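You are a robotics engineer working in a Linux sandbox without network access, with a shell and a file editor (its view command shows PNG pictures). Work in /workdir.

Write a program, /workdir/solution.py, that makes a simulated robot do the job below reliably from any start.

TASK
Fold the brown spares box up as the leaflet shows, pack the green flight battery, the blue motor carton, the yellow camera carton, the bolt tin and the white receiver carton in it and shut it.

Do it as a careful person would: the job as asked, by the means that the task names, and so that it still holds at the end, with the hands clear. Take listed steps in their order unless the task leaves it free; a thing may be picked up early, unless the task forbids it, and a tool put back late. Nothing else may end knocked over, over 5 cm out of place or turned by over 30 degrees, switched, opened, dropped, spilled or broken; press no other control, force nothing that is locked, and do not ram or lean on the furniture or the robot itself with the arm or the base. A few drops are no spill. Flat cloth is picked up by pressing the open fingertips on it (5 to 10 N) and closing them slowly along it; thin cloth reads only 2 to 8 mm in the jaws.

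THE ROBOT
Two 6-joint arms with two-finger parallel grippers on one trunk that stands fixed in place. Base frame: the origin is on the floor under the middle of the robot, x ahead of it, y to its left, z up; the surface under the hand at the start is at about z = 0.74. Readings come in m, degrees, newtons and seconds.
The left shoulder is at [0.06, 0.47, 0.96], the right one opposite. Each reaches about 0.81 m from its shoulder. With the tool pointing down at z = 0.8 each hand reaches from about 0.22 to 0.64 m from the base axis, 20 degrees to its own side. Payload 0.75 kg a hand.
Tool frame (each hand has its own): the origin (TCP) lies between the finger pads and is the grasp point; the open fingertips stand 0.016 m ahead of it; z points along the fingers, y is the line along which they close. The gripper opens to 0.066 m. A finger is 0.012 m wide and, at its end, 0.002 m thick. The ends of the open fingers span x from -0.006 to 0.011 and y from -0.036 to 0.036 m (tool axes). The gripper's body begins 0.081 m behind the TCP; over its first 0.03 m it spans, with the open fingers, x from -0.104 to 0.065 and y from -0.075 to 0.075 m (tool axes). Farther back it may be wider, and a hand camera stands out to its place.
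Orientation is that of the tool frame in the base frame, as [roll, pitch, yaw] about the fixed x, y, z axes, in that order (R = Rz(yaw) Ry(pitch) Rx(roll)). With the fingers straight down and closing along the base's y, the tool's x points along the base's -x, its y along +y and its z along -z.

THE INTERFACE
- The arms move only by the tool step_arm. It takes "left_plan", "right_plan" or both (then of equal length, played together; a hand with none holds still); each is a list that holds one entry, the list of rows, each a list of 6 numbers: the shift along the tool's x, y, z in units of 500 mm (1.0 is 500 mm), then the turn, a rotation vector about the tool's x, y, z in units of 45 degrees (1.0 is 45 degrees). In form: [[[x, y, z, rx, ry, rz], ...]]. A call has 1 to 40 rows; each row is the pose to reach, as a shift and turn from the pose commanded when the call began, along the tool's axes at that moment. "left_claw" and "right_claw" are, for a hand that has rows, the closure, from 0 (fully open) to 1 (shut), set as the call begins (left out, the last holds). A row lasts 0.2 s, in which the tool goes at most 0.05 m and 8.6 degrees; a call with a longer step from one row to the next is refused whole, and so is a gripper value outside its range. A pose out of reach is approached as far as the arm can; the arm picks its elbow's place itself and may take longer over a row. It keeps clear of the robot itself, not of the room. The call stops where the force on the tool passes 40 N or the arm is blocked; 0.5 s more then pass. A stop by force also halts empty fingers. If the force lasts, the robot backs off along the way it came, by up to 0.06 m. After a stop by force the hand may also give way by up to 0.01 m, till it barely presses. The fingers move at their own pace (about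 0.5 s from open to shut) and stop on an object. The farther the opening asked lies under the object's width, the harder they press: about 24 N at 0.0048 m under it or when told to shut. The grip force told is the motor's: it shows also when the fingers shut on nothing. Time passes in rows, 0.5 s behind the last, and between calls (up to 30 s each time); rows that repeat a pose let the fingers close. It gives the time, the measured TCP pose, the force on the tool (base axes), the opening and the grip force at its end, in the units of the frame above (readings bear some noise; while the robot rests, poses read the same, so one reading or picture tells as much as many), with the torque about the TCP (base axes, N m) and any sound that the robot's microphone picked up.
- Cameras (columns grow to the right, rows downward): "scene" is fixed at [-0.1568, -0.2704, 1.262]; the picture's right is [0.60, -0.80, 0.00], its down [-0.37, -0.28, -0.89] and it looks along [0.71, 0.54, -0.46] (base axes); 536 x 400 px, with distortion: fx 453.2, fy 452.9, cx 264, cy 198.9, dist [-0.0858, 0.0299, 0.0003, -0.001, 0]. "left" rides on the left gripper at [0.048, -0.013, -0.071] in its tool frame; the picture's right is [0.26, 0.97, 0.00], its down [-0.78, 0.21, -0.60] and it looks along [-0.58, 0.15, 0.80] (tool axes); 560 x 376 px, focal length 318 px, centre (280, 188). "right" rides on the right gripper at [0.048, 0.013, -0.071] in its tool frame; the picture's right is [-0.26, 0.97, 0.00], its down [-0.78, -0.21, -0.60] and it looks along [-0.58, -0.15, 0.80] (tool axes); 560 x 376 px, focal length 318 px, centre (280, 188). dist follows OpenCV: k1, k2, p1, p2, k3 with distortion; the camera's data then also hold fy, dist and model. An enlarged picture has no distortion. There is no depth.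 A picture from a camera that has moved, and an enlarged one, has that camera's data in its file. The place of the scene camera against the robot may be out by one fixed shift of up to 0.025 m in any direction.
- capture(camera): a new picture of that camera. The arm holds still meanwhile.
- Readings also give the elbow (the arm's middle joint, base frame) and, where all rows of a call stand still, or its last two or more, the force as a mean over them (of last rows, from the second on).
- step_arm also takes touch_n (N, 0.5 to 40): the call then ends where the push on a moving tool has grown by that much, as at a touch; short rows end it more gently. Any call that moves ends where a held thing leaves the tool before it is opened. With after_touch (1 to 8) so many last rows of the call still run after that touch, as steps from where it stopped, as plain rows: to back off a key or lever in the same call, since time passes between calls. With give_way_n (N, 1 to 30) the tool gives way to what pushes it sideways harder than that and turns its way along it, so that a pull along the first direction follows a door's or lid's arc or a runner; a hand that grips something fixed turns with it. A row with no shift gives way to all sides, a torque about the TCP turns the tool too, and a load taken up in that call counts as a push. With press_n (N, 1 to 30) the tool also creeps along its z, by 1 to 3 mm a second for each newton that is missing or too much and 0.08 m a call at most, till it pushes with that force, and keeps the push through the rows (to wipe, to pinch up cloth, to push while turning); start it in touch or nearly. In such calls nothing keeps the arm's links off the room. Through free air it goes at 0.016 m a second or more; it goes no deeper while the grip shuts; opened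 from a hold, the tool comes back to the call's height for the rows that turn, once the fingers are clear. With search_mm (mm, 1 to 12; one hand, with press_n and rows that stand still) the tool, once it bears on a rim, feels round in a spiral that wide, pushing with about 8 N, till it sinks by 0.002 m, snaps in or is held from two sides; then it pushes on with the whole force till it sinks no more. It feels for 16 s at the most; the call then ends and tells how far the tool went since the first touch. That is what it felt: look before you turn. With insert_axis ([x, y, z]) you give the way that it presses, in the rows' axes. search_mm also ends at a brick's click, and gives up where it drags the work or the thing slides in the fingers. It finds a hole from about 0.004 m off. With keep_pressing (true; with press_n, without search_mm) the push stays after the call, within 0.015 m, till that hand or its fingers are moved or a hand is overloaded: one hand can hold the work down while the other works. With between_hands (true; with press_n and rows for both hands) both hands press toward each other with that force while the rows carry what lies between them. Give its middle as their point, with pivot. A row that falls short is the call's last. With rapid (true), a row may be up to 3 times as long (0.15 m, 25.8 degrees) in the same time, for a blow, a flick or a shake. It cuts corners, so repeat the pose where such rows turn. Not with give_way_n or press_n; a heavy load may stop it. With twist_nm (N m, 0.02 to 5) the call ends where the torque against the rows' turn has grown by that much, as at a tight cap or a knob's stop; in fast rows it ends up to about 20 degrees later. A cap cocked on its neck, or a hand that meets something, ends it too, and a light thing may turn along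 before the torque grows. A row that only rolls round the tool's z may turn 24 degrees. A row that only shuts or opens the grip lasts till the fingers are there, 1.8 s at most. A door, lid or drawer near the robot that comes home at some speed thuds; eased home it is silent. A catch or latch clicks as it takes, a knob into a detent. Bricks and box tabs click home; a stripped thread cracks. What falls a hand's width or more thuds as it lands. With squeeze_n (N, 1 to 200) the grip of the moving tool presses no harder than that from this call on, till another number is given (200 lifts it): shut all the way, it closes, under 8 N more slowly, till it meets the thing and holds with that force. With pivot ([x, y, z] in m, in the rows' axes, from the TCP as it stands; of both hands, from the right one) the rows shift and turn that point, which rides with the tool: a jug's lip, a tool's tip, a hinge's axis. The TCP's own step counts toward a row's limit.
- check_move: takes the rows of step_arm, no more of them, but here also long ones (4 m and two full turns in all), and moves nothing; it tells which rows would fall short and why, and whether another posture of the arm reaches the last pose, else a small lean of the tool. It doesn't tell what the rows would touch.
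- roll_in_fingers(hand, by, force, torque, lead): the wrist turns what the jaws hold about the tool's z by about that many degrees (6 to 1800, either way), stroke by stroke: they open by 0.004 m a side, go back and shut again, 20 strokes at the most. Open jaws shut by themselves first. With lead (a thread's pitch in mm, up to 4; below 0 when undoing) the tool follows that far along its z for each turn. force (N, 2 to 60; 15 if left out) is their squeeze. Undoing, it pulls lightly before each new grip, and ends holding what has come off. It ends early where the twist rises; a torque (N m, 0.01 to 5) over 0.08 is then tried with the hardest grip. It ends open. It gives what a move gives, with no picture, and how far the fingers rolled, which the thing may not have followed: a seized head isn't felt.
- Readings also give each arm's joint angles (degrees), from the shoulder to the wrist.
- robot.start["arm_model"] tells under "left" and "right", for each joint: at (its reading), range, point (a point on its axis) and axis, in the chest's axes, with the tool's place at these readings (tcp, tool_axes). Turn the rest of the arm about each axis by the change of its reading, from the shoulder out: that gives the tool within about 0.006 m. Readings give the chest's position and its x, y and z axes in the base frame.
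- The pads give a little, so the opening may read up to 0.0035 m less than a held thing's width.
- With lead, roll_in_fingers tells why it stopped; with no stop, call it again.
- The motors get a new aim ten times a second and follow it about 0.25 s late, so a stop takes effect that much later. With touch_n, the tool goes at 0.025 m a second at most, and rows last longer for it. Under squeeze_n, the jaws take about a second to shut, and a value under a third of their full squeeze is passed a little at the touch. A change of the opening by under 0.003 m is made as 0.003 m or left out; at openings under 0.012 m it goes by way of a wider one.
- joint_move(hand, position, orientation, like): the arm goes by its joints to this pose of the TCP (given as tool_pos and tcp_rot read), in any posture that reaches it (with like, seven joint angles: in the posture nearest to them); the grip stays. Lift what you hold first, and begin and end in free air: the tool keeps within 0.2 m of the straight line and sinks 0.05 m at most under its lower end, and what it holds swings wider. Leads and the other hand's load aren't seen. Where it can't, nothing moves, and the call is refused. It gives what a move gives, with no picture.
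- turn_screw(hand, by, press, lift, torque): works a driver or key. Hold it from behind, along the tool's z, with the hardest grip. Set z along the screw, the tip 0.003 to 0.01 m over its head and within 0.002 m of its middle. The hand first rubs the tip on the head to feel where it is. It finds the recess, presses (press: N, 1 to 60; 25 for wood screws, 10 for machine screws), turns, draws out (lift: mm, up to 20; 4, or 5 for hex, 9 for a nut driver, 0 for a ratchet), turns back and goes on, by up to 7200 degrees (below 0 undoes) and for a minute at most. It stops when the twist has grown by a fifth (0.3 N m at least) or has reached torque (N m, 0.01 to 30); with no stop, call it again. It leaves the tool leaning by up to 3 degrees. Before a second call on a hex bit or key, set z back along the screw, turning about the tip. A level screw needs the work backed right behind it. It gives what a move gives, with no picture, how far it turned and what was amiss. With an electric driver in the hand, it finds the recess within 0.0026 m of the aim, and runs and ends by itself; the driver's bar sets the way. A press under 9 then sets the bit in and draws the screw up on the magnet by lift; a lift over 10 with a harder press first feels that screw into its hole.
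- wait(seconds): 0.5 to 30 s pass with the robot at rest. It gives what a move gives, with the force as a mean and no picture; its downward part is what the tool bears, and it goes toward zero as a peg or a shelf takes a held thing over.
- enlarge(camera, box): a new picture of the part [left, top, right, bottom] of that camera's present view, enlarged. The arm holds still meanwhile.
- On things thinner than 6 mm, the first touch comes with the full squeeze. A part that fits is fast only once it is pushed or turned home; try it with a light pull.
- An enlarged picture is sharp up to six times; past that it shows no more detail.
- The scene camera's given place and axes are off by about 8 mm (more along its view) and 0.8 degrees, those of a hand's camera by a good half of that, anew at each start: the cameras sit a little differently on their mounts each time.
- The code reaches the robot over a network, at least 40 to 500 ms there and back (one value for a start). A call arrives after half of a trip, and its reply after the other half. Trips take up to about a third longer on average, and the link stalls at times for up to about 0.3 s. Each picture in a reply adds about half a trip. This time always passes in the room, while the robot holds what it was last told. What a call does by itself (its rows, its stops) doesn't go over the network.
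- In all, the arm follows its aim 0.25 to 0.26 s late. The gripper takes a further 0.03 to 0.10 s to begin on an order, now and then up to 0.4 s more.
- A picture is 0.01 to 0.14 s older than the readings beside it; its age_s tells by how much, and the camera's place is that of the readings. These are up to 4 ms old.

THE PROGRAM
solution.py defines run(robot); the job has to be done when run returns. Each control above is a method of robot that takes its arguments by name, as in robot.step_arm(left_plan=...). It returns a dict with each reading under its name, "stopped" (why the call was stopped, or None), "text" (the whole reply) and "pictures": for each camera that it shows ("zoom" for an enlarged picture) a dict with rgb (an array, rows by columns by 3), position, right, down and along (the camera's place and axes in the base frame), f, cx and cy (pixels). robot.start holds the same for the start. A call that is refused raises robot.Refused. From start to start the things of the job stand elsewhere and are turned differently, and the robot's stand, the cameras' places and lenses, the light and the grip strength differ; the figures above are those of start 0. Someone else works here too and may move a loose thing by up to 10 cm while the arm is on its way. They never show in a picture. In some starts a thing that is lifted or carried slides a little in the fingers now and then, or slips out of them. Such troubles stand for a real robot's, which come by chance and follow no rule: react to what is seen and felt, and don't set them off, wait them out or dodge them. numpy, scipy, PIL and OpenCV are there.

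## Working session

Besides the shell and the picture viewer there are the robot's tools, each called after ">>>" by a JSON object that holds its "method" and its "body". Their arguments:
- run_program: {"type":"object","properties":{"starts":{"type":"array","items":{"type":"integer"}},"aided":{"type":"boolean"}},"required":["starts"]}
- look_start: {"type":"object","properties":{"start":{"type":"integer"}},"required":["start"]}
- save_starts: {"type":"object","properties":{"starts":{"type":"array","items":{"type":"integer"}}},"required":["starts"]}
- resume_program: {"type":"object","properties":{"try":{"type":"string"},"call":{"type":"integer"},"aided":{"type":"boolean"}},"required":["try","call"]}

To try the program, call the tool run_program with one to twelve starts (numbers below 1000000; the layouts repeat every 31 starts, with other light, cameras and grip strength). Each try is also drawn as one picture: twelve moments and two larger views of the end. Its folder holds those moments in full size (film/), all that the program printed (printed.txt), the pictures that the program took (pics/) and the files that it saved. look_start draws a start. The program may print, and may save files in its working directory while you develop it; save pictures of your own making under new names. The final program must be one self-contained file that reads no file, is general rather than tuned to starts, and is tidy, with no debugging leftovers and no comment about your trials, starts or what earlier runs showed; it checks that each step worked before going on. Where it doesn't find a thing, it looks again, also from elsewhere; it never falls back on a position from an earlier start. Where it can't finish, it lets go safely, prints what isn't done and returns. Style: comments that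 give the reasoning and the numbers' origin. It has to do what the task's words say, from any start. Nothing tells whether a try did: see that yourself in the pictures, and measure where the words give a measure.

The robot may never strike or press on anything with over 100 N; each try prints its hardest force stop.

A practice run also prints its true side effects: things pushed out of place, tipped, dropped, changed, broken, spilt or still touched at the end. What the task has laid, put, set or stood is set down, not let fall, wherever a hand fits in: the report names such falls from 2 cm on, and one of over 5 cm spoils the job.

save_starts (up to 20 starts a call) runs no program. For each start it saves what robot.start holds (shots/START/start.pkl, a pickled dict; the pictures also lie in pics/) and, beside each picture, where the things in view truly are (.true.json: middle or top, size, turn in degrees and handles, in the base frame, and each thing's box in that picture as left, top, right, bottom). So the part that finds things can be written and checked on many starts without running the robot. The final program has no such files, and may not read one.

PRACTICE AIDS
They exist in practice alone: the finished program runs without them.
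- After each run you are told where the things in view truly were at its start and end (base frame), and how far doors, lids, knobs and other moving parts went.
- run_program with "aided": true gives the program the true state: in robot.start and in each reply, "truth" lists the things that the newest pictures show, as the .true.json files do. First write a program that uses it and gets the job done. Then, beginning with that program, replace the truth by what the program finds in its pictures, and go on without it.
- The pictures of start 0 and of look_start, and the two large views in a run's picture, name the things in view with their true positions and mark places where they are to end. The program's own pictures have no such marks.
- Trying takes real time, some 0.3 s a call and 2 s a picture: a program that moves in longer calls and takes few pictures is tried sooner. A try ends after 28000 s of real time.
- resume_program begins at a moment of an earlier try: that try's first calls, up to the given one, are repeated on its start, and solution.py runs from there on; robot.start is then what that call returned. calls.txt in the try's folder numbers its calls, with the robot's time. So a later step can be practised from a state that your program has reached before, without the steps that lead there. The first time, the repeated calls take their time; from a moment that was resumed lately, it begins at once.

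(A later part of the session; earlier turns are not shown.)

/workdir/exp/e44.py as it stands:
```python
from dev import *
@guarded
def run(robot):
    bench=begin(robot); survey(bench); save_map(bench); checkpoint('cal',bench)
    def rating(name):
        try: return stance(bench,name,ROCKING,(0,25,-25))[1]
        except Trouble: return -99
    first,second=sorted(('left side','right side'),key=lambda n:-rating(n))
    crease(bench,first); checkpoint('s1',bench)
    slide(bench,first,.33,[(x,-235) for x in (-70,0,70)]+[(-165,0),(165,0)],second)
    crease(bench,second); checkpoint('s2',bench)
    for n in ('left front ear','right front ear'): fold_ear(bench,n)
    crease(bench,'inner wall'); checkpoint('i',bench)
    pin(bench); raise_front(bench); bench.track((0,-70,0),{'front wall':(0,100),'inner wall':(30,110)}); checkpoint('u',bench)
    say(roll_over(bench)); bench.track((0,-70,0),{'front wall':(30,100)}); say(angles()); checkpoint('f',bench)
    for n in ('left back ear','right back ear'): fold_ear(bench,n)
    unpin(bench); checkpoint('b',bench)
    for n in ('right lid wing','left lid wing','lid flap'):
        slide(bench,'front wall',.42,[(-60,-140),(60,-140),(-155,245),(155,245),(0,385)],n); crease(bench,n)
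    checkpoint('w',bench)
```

```bash
cd /workdir; cat src/parts.txt; wc -l src/*.py exp/e44.py exp/dev.py; cat b lg dt
```

```text
  274 src/arm.py
  193 src/bench.py
   56 src/blank.py
   74 src/box.py
  463 src/fold.py
   91 src/goods.py
  134 src/kin.py
   34 src/lens.py
  110 src/pack.py
  164 src/see.py
   30 src/shut.py
   64 src/survey.py
  154 src/track.py
   20 exp/e44.py
   85 exp/dev.py
 1946 total
#!/bin/bash
cd /workdir; python3 build.py $(cat parts.txt) exp/dev.py "$@"; python3 -c "import ast;ast.parse(open('solution.py').read())"
#!/bin/bash
# lg run start [from] [to]
sed 's/np.float64//g; s/  */ /g; s/stopped in //; s/the force on the tool passed its limit at//; s/(the readings.*//' /workdir/runs/$1_start$2/log.txt | cut -c1-${W:-150} | sed -n "${3:-1},${4:-\$}p"
#!/bin/bash
# dt run start [pattern]
grep -E "${3:-.}" /workdir/runs/$1_start$2/detail.txt | sed 's/  */ /g; s/\[ /[/g; s/ \]/]/g; s/move<//; s/tips //; s/stopped in //; s/the force on the tool passed its limit at//; s/(the readings.*//' | cut -c1-${W:-170}cat: src/parts.txt: No such file or directory
```

```bash
cd /workdir; cat exp/e44.py; cat exp/dev.py
```

```text
from dev import *
@guarded
def run(robot):
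    bench=begin(robot); survey(bench); save_map(bench); checkpoint('cal',bench)
    def rating(name):
        try: return stance(bench,name,ROCKING,(0,25,-25))[1]
        except Trouble: return -99
    first,second=sorted(('left side','right side'),key=lambda n:-rating(n))
    crease(bench,first); checkpoint('s1',bench)
    slide(bench,first,.33,[(x,-235) for x in (-70,0,70)]+[(-165,0),(165,0)],second)
    crease(bench,second); checkpoint('s2',bench)
    for n in ('left front ear','right front ear'): fold_ear(bench,n)
    crease(bench,'inner wall'); checkpoint('i',bench)
    pin(bench); raise_front(bench); bench.track((0,-70,0),{'front wall':(0,100),'inner wall':(30,110)}); checkpoint('u',bench)
    say(roll_over(bench)); bench.track((0,-70,0),{'front wall':(30,100)}); say(angles()); checkpoint('f',bench)
    for n in ('left back ear','right back ear'): fold_ear(bench,n)
    unpin(bench); checkpoint('b',bench)
    for n in ('right lid wing','left lid wing','lid flap'):
        slide(bench,'front wall',.42,[(-60,-140),(60,-140),(-155,245),(155,245),(0,385)],n); crease(bench,n)
    checkpoint('w',bench)
from fold import *
import os, pickle, sys, time, traceback
np.set_printoptions(precision=1,suppress=True,linewidth=200)
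LOG=open('log.txt','w'); DET=open('detail.txt','w')
_print=print
def say(*a): _print(*a,file=LOG,flush=True); det(*a)
def det(*a): _print(*a,file=DET,flush=True)
KNOWN={}; CUR={}
class Spy:
    def __init__(s,robot,n=0): s.r=robot; s.n=n; s.start=robot.start; s.Refused=robot.Refused; s.t=0; s.note(robot.start); CUR['spy']=s
    def note(s,r):
        s.last=r; s.t=r.get('time',s.t)
        if r.get('truth'): s.truth={t['name'].replace('brown spares box','').strip():t for t in r['truth']}; KNOWN.update(s.truth)
    def __getattr__(s,name):
        def f(**k):
            s.n+=1; r=getattr(s.r,name)(**k); s.note(r)
            if r.get('stopped'): (det if 'left the tool' in r['stopped'] else say)('   STOP',s.n,r['stopped'][:90])
            for l in r['text'].split('\n'):
                if any(w in l for w in ('sound','click','thud','heard','short','slid')): say('   TXT',s.n,l[:160])
            if name=='step_arm' and 'bench' in CUR and 'corr' in CUR and CUR['bench'].box is not None: step_note(s,r,k)
            return r
        return f
def angles(T=None): return ' '.join(f"{short(n)}={t['now']:.0f}" for n,t in sorted((T or CUR['spy'].truth).items()) if 'now' in t and abs(t['now'])>1.5)
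def step_note(s,r,k):
    b=CUR['bench']; side='left' if 'left_plan' in k else 'right'; a=getattr(b.rig,side); a.read(r); B=CUR['corr']@true_place(); t=KNOWN['']
    T=inv(B)@a.now
    if T[2,3]<.12: det(f"    {s.n} {s.t:.0f}s {side[0]} {sys._getframe(4).f_code.co_name}<{sys._getframe(5).f_code.co_name} tips {apply(T,finger(1,a.width))*1000} {apply(T,finger(-1,a.width))*1000} w={a.width*1000:.1f} g={r[side+'_grip_force']:.0f} F={(B[:3,:3].T@a.force).round()} | {angles()} @{t['centre'][0]*1000:.0f},{t['centre'][1]*1000:.0f},{t['centre'][2]*1000-740:.0f},{t['yaw']:.0f}")
def checkpoint(name,bench):
    spy=bench.rig.robot; bench.rig.robot=None
    import __main__
    for c in (Bench,Rig,Arm,Chain,Ground,Box,Block): c.__module__='__main__'; setattr(__main__,c.__name__,c)
    pickle.dump(dict(n=spy.n,bench=bench,known=KNOWN,corr=CUR.get('corr')),open(f'ck_{name}.pkl','wb')); bench.rig.robot=spy; say(f'CK {name} {spy.n} {spy.t:.0f}s')
def restore(robot,path):
    import __main__
    for c in (Bench,Rig,Arm,Chain,Ground,Box,Block): setattr(__main__,c.__name__,c)
    d=pickle.load(open(path,'rb')); KNOWN.update(d['known']); CUR['corr']=d['corr']; CUR['bench']=b=d['bench']; b.box=Box(b.box.place,b.box.angle); b.rig.robot=Spy(robot,d['n']); b.rig.robot.truth=KNOWN; return b
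def true_place(): b=KNOWN['']; return on_table(*b['centre'][:2],np.radians(b['yaw']),0.74)
def snap(rig,name,P,w=70):
    c=CUR.get('scene') or rig.look(); CUR['scene']=c; u=pixels(c,apply(inv(camera_pose(c)),P)); H,W=400,536
    x=int(np.clip(u[0]-w,0,W-2*w)); y=int(np.clip(u[1]-w*.75,0,H-1.5*w))
    z=rig.call('enlarge',camera='scene',box=[x,y,x+2*w,y+int(1.5*w)])['pictures']['zoom']
    cv2.imwrite(f's_{rig.robot.n:03d}_{name}.png',z['rgb'][:,:,::-1])
def short(n): return ''.join(w[0] for w in n.split()).upper()
def save_map(bench,name='map.png'):
    g=bench.ground; im=np.zeros(g.SHAPE+(3,),np.uint8); im[...,1]=np.clip(g.to_things*2500,0,200)*(g.to_things>0)+50*(g.to_things>0); im[...,2]=200*(g.to_tall<0); im[...,0]=255*g.board
    for s in bench.box.slabs():
        c=np.int32((s[:,1::-1]-g.LOW[::-1])/g.CELL); cv2.polylines(im,[cv2.convexHull(c)],True,(255,255,255))
    cv2.imwrite(name,im[::-1,::-1])
def wrap(owner,name,after):
    f=owner[name] if isinstance(owner,dict) else getattr(owner,name)
    def g(*a,**k):
        r=f(*a,**k); after(r,*a,**k); return r
    owner.__setitem__(name,g) if isinstance(owner,dict) else setattr(owner,name,g)
def _refit(r,box,shots,loose):
    share,b=r; s=CUR['spy']; D=inv(CUR['corr']@true_place())@b.place
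    f=f'rf_{s.n:04d}.pkl'
    if not os.path.exists(f): pickle.dump(dict(shots=[dict(cam={k:shot[k] for k in ('f','cx','cy')},png=cv2.imencode('.png',shot['rgb'][:,:,::-1])[1].tobytes(),pose=shot['pose'],open=np.packbits(shot['open'])) for shot in shots],place=box.place,angle=box.angle,loose=loose,true=CUR['corr']@true_place(),ang={n:t['now'] for n,t in KNOWN.items() if 'now' in t}),open(f,'wb'))
    CUR.setdefault('shares',[]).append(share)
def _track(r,bench,point=None,loose=None,*a,**k):
    b=bench.box; s=CUR['spy']; D=inv(CUR['corr']@true_place())@b.place; share=CUR.pop('shares'); loose=loose or {}
    say(f"  {s.n} {s.t:.0f}s fit {max(share[-6:]):.2f}{'*%d'%len(share) if len(share)>1 else ''} e {D[0,3]*1000:.0f},{D[1,3]*1000:.0f},{np.degrees(heading_of(D)):.1f} @{b.place[0,3]*1000:.0f},{b.place[1,3]*1000:.0f},{np.degrees(heading_of(b.place))%360:.0f}",*[f"{short(n)} {b.angle[n]:.0f}/{KNOWN.get(n,{}).get('now',-99):.0f}"+('' if n in s.truth else '?') for n in loose])
def _spot(r,shot,name,*a):
    share,b=r; t=KNOWN.get(name); s=CUR['spy']; e=''
    if b is not None and t and 'corr' in CUR: e=f"e {(b.place[:3,3]-apply(CUR['corr'],[*t['centre'][:2],t['foot_top_z'][0]]))*1000} {(np.degrees(heading_of(b.place))-t['yaw']+45)%90-45:.0f} @{np.multiply(t['centre'],1000).round()}"
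    (say if sys._getframe(2).f_code.co_name!='seek' else det)(f"  {s.n} {s.t:.0f}s spot {name.split()[0]} {share:.2f} {e}")
def _calibrate(r,*a): CUR['corr']=r[0]@inv(true_place()); say('cal',list(r[1].values()),round(r[2],2),(r[0]-true_place())[:3,3]*1000)
def hook():
    G=globals(); wrap(G,'refit',_refit); wrap(G,'spot',_spot); wrap(Bench,'track',_track); wrap(G,'calibrate',_calibrate)
    wrap(Bench,'best',lambda r,b,arm,o,what,*a: (say if r[1]<3 else det)('  best',what,round(r[1]),*((r[0].flip,r[0].lean,r[0].along) if isinstance(r[0],Stance) else ())))
    G['print']=lambda *a,**k: _print(*a,**k) if k else say('  PRINT',*[str(x)[:110] for x in a])
    wrap(Bench,'withdraw',lambda r,b,arm: say('  WITHDRAW',arm.side,repr(sys.exc_info()[1])))
def begin(robot):
    hook(); CUR['bench']=b=Bench(Rig(Spy(robot))); return b
def guarded(f):
    def run(robot):
        try: f(robot)
        except Exception: say('FAILED',traceback.format_exc()[-700:])
    return run
def resume(robot,*paths):
    """the checkpoint among these whose arms stand where the robot's do"""
    import __main__,glob
    for c in (Bench,Rig,Arm,Chain,Ground,Box,Block): setattr(__main__,c.__name__,c)
    def far(p):
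        d=pickle.load(open(p,'rb')); return sum(np.linalg.norm(a.reading[:3,3]-robot.start[a.side+'_tool_pos']) for a in d['bench'].rig.arms)
    p=min((f for q in paths for f in glob.glob('/workdir/runs/'+q)),key=far); say('resume',p[14:],round(far(p)*1000,1)); b=restore(robot,p); hook(); return b
```

>>> {"method": "run_program", "body": {"starts": [1,20,24,26], "aided": true}}

```text
start 1: the program ran to its end; ended at 703 s after 361 calls; force stops 1, the hardest at 40 N; side effects: spares box roll is still touched; spares box inner is still touched; spares box flap is still touched; picture: runs/073_start1/film.png
truly, at the start (base frame, m): brown spares box middle [0.386, 0.277, 0.741], turned 167.0 degrees; green flight battery middle [0.452, -0.177, 0.76], turned -77.0 degrees; brown spares box inside top [0.386, 0.275, 0.743], turned 167.0 degrees; blue motor carton middle [0.322, -0.189, 0.759], turned -76.0 degrees; yellow camera carton middle [0.396, -0.227, 0.759], turned -85.0 degrees; bolt tin middle [0.521, -0.212, 0.756], turned -80.0 degrees; white receiver carton middle [0.553, -0.141, 0.756], turned -86.0 degrees; brown spares box lid flap middle [0.307, -0.051, 0.741], turned to 0.0 degrees (shut 90.0, open 0.0); picking board middle [0.44, -0.192, 0.743], turned -80.0 degrees; brown spares box back wall middle [0.359, 0.163, 0.741], turned to -0.0 degrees (shut 90.0, open 0.0); brown spares box right back ear middle [0.24, 0.192, 0.741], turned to 0.0 degrees (shut 90.0, open 0.0); brown spares box lid middle [0.332, 0.054, 0.741], turned to -0.0 degrees (shut 90.0, open 0.0); brown spares box left lid wing middle [0.441, 0.024, 0.741], turned to 0.0 degrees (shut 90.0, open 0.0); brown spares box right lid wing middle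 [0.223, 0.077, 0.741], turned to 0.0 degrees (shut 90.0, open 0.0); brown spares box right side middle [0.267, 0.305, 0.741], turned to -0.0 degrees (shut 90.0, open 0.0); video goggles middle [0.414, -0.39, 0.766], turned -90.0 degrees
truly, at the end (base frame, m): brown spares box middle [0.395, 0.348, 0.802], turned -180.0 degrees; green flight battery middle [0.452, -0.177, 0.76], turned -77.0 degrees; brown spares box inside top [0.395, 0.346, 0.803], turned -180.0 degrees; blue motor carton middle [0.322, -0.189, 0.759], turned -76.0 degrees; yellow camera carton middle [0.396, -0.227, 0.759], turned -85.0 degrees; bolt tin middle [0.521, -0.212, 0.756], turned -80.0 degrees; white receiver carton middle [0.553, -0.141, 0.756], turned -86.0 degrees; brown spares box inner wall middle [0.394, 0.433, 0.891], turned to 78.1 degrees (shut 90.0, open 0.0); brown spares box wall top middle [0.394, 0.454, 0.877], turned to 6.0 degrees (shut 90.0, open 0.0); brown spares box front wall middle [0.394, 0.445, 0.849], turned to 55.2 degrees (shut 90.0, open 0.0); brown spares box lid flap middle [0.398, 0.017, 0.741], turned to 8.4 degrees (shut 90.0, open 0.0); brown spares box left front ear middle [0.465, 0.43, 0.853], turned to 82.4 degrees (shut 90.0, open 0.0); brown spares box right front ear middle [0.322, 0.429, 0.854], turned to 80.9 degrees (shut 90.0, open 0.0); brown spares box lid middle [0.397, 0.124, 0.754], turned to 4.2 degrees (shut 90.0, open 0.0); brown spares box left side middle [0.495, 0.342, 0.826], turned to 82.4 degrees (shut 90.0, open 0.0); brown spares box right lid wing middle [0.285, 0.12, 0.754], turned to 0.2 degrees (shut 90.0, open 0.0)
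truly, parts that move: brown spares box lid flap turns from 90 (shut) to 0 (open) degrees: 0 at the start, -0.1 to 21.3 on the way, 8.4 at the end; brown spares box back wall turns from 90 (shut) to 0 (open) degrees: -0 at the start, -0.2 to 0.5 on the way, 0 at the end; brown spares box right back ear turns from 90 (shut) to 0 (open) degrees: 0 at the start, -13.2 to 0.2 on the way, 0.2 at the end; brown spares box lid turns from 90 (shut) to 0 (open) degrees: -0 at the start, -4.9 to 4.3 on the way, 4.2 at the end; brown spares box left lid wing turns from 90 (shut) to 0 (open) degrees: 0 at the start, 0 to 0.2 on the way, 0.1 at the end; brown spares box right lid wing turns from 90 (shut) to 0 (open) degrees: 0 at the start, 0 to 0.2 on the way, 0.2 at the end; brown spares box right side turns from 90 (shut) to 0 (open) degrees: -0 at the start, -0.1 to 141.8 on the way, 77.9 at the end; brown spares box inner wall turns from 90 (shut) to 0 (open) degrees: -0 at the start, -0 to 132.5 on the way, 78.1 at the end

start 20: the program ran to its end; ended at 639 s after 371 calls; force stops 0; side effects: none; picture: runs/073_start20/film.png
truly, at the start (base frame, m): brown spares box middle [0.528, 0.352, 0.741], turned 155.0 degrees; green flight battery middle [0.488, -0.131, 0.76], turned -94.0 degrees; brown spares box inside top [0.527, 0.351, 0.743], turned 155.0 degrees; blue motor carton middle [0.36, -0.104, 0.759], turned -93.0 degrees; yellow camera carton middle [0.42, -0.162, 0.759], turned -102.0 degrees; bolt tin middle [0.544, -0.185, 0.756], turned -97.0 degrees; white receiver carton middle [0.595, -0.126, 0.756], turned -103.0 degrees; brown spares box right lid wing middle [0.329, 0.188, 0.741], turned to 0.0 degrees (shut 90.0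, open 0.0); brown spares box lid middle [0.432, 0.144, 0.741], turned to 0.0 degrees (shut 90.0, open 0.0); brown spares box lid flap middle [0.387, 0.046, 0.741], turned to 0.0 degrees (shut 90.0, open 0.0); brown spares box right back ear middle [0.368, 0.297, 0.741], turned to 0.0 degrees (shut 90.0, open 0.0); brown spares box back wall middle [0.479, 0.246, 0.741], turned to -0.0 degrees (shut 90.0, open 0.0); brown spares box left lid wing middle [0.532, 0.094, 0.741], turned to 0.0 degrees (shut 90.0, open 0.0); picking board middle [0.472, -0.142, 0.743], turned -97.0 degrees; video goggles middle [0.414, -0.34, 0.766], turned -90.0 degrees; brown spares box left back ear middle [0.59, 0.195, 0.741], turned to 0.0 degrees (shut 90.0, open 0.0)
truly, at the end (base frame, m): brown spares box middle [0.322, 0.314, 0.741], turned -173.0 degrees; green flight battery middle [0.488, -0.131, 0.76], turned -94.0 degrees; brown spares box inside top [0.322, 0.312, 0.743], turned -173.0 degrees; blue motor carton middle [0.36, -0.104, 0.759], turned -93.0 degrees; yellow camera carton middle [0.42, -0.162, 0.759], turned -102.0 degrees; bolt tin middle [0.544, -0.185, 0.756], turned -97.0 degrees; white receiver carton middle [0.595, -0.126, 0.756], turned -103.0 degrees; brown spares box back wall middle [0.336, 0.198, 0.741], turned to 0.0 degrees (shut 90.0, open 0.0); brown spares box right side middle [0.221, 0.302, 0.767], turned to 78.0 degrees (shut 90.0, open 0.0); brown spares box left side middle [0.444, 0.328, 0.741], turned to -0.0 degrees (shut 90.0, open 0.0); brown spares box left back ear middle [0.457, 0.212, 0.742], turned to 0.3 degrees (shut 90.0, open 0.0); brown spares box front wall middle [0.309, 0.431, 0.742], turned to 0.0 degrees (shut 90.0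, open 0.0); brown spares box lid middle [0.348, 0.086, 0.741], turned to -0.0 degrees (shut 90.0, open 0.0); brown spares box left front ear middle [0.43, 0.445, 0.742], turned to 0.4 degrees (shut 90.0, open 0.0); brown spares box wall top middle [0.306, 0.459, 0.742], turned to 0.0 degrees (shut 90.0, open 0.0); brown spares box left lid wing middle [0.46, 0.096, 0.742], turned to 0.4 degrees (shut 90.0, open 0.0)
truly, parts that move: brown spares box right lid wing turns from 90 (shut) to 0 (open) degrees: 0 at the start, 0 to 0.3 on the way, 0.3 at the end; brown spares box lid turns from 90 (shut) to 0 (open) degrees: 0 at the start, 0 to 0 on the way, -0 at the end; brown spares box lid flap turns from 90 (shut) to 0 (open) degrees: 0 at the start, 0 to 0 on the way, 0 at the end; brown spares box right back ear turns from 90 (shut) to 0 (open) degrees: 0 at the start, -7 to 0.1 on the way, -0.4 at the end; brown spares box back wall turns from 90 (shut) to 0 (open) degrees: -0 at the start, -0.7 to 0.1 on the way, 0 at the end; brown spares box left lid wing turns from 90 (shut) to 0 (open) degrees: 0 at the start, 0 to 0.4 on the way, 0.4 at the end; brown spares box left back ear turns from 90 (shut) to 0 (open) degrees: 0 at the start, 0 to 0.4 on the way, 0.3 at the end; brown spares box right side turns from 90 (shut) to 0 (open) degrees: 0 at the start, -0.1 to 140 on the way, 78 at the end

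start 24: the program ran to its end; ended at 686 s after 357 calls; force stops 0; side effects: spares box flap is still touched; picture: runs/073_start24/film.png
truly, at the start (base frame, m): brown spares box middle [0.415, 0.201, 0.741], turned 169.0 degrees; green flight battery middle [0.404, -0.264, 0.76], turned 88.0 degrees; brown spares box inside top [0.415, 0.199, 0.743], turned 169.0 degrees; blue motor carton middle [0.533, -0.286, 0.759], turned 89.0 degrees; yellow camera carton middle [0.471, -0.231, 0.759], turned 80.0 degrees; bolt tin middle [0.346, -0.213, 0.756], turned 85.0 degrees; white receiver carton middle [0.297, -0.273, 0.756], turned 79.0 degrees; picking board middle [0.419, -0.253, 0.743], turned 85.0 degrees; brown spares box lid flap middle [0.353, -0.13, 0.741], turned to 0.0 degrees (shut 90.0, open 0.0); brown spares box back wall middle [0.393, 0.085, 0.741], turned to -0.0 degrees (shut 90.0, open 0.0); brown spares box right back ear middle [0.274, 0.108, 0.741], turned to 0.0 degrees (shut 90.0, open 0.0); brown spares box left lid wing middle [0.482, -0.048, 0.741], turned to 0.0 degrees (shut 90.0, open 0.0); brown spares box lid middle [0.373, -0.025, 0.741], turned to 0.0 degrees (shut 90.0, open 0.0); brown spares box right side middle [0.295, 0.223, 0.741], turned to 0.0 degrees (shut 90.0, open 0.0); brown spares box right lid wing middle [0.262, -0.007, 0.741], turned to 0.0 degrees (shut 90.0, open 0.0); brown spares box left back ear middle [0.513, 0.064, 0.741], turned to 0.0 degrees (shut 90.0, open 0.0)
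truly, at the end (base frame, m): brown spares box middle [0.408, 0.228, 0.742], turned -178.0 degrees; green flight battery middle [0.404, -0.264, 0.76], turned 88.0 degrees; brown spares box inside top [0.408, 0.226, 0.743], turned -178.0 degrees; blue motor carton middle [0.533, -0.286, 0.759], turned 89.0 degrees; yellow camera carton middle [0.471, -0.231, 0.759], turned 80.0 degrees; bolt tin middle [0.346, -0.213, 0.756], turned 85.0 degrees; white receiver carton middle [0.297, -0.273, 0.756], turned 79.0 degrees; brown spares box lid flap middle [0.42, -0.109, 0.741], turned to -0.0 degrees (shut 90.0, open 0.0); brown spares box inner wall middle [0.404, 0.342, 0.805], turned to 73.7 degrees (shut 90.0, open 0.0); brown spares box lid middle [0.416, -0.001, 0.742], turned to -0.2 degrees (shut 90.0, open 0.0); brown spares box wall top middle [0.404, 0.355, 0.782], turned to 4.5 degrees (shut 90.0, open 0.0); brown spares box left front ear middle [0.476, 0.323, 0.771], turned to 80.5 degrees (shut 90.0, open 0.0); brown spares box front wall middle [0.404, 0.336, 0.761], turned to 48.4 degrees (shut 90.0, open 0.0); brown spares box right lid wing middle [0.304, -0.009, 0.742], turned to 0.3 degrees (shut 90.0, open 0.0); brown spares box right front ear middle [0.333, 0.319, 0.771], turned to 79.9 degrees (shut 90.0, open 0.0); brown spares box left lid wing middle [0.528, -0.001, 0.742], turned to 0.2 degrees (shut 90.0, open 0.0)
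truly, parts that move: brown spares box lid flap turns from 90 (shut) to 0 (open) degrees: 0 at the start, 0 to 18.8 on the way, -0 at the end; brown spares box back wall turns from 90 (shut) to 0 (open) degrees: -0 at the start, -0.3 to 0.8 on the way, -0 at the end; brown spares box right back ear turns from 90 (shut) to 0 (open) degrees: 0 at the start, -17.1 to 0.1 on the way, -6 at the end; brown spares box left lid wing turns from 90 (shut) to 0 (open) degrees: 0 at the start, 0 to 0.2 on the way, 0.2 at the end; brown spares box lid turns from 90 (shut) to 0 (open) degrees: 0 at the start, -4.2 to 3.9 on the way, -0.2 at the end; brown spares box right side turns from 90 (shut) to 0 (open) degrees: 0 at the start, -0.1 to 145.3 on the way, 87.3 at the end; brown spares box right lid wing turns from 90 (shut) to 0 (open) degrees: 0 at the start, 0 to 0.4 on the way, 0.3 at the end; brown spares box left back ear turns from 90 (shut) to 0 (open) degrees: 0 at the start, -19.6 to 0.3 on the way, -7.6 at the end

start 26: the program ran to its end; ended at 646 s after 351 calls; force stops 1, the hardest at 40 N; side effects: spares box left side is still touched; picture: runs/073_start26/film.png
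truly, at the start (base frame, m): brown spares box middle [0.469, 0.143, 0.741], turned 178.0 degrees; green flight battery middle [0.482, -0.302, 0.76], turned -91.0 degrees; brown spares box inside top [0.469, 0.141, 0.743], turned 178.0 degrees; blue motor carton middle [0.353, -0.281, 0.759], turned -90.0 degrees; yellow camera carton middle [0.415, -0.336, 0.759], turned -99.0 degrees; bolt tin middle [0.541, -0.352, 0.756], turned -94.0 degrees; white receiver carton middle [0.589, -0.291, 0.756], turned -100.0 degrees; picking board middle [0.467, -0.313, 0.743], turned -94.0 degrees; brown spares box right back ear middle [0.344, 0.03, 0.741], turned to 0.0 degrees (shut 90.0, open 0.0); purple antenna middle [0.539, -0.46, 0.773], turned -90.0 degrees; video goggles middle [0.414, -0.49, 0.766], turned -90.0 degrees; brown spares box lid flap middle [0.458, -0.194, 0.741], turned to 0.0 degrees (shut 90.0, open 0.0); brown spares box right lid wing middle [0.35, -0.086, 0.741], turned to 0.0 degrees (shut 90.0, open 0.0); brown spares box back wall middle [0.465, 0.025, 0.741], turned to -0.0 degrees (shut 90.0, open 0.0); brown spares box right side middle [0.347, 0.147, 0.741], turned to 0.0 degrees (shut 90.0, open 0.0); brown spares box lid middle [0.462, -0.086, 0.741], turned to 0.0 degrees (shut 90.0, open 0.0)
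truly, at the end (base frame, m): brown spares box middle [0.143, 0.213, 0.099], turned 21.0 degrees; green flight battery middle [0.482, -0.302, 0.76], turned -91.0 degrees; blue motor carton middle [0.353, -0.281, 0.759], turned -90.0 degrees; yellow camera carton middle [0.415, -0.336, 0.759], turned -99.0 degrees; bolt tin middle [0.541, -0.352, 0.756], turned -94.0 degrees; white receiver carton middle [0.589, -0.291, 0.756], turned -100.0 degrees; purple antenna middle [0.539, -0.46, 0.773], turned -90.0 degrees; purple antenna middle [0.539, -0.52, 0.773], turned -90.0 degrees; video goggles middle [0.414, -0.49, 0.766], turned -90.0 degrees; antenna holder middle [0.539, -0.49, 0.749], turned -90.0 degrees; picking board middle [0.467, -0.313, 0.743], turned -94.0 degrees
truly, parts that move: brown spares box right back ear turns from 90 (shut) to 0 (open) degrees: 0 at the start, -14 to 0.1 on the way, 0 at the end; brown spares box lid flap turns from 90 (shut) to 0 (open) degrees: 0 at the start, 0 to 0 on the way, 0 at the end; brown spares box right lid wing turns from 90 (shut) to 0 (open) degrees: 0 at the start, 0 to 0.4 on the way, 0.4 at the end; brown spares box back wall turns from 90 (shut) to 0 (open) degrees: -0 at the start, -0.8 to 0.3 on the way, -0 at the end; brown spares box right side turns from 90 (shut) to 0 (open) degrees: 0 at the start, 0 to 143.7 on the way, 80.1 at the end; brown spares box lid turns from 90 (shut) to 0 (open) degrees: 0 at the start, -0.1 to 0.2 on the way, 0 at the end; brown spares box left lid wing turns from 90 (shut) to 0 (open) degrees: 0 at the start, 0 to 1.1 on the way, 1 at the end; brown spares box inner wall turns from 90 (shut) to 0 (open) degrees: -0 at the start, -0.1 to 0.5 on the way, 0.4 at the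 end
```

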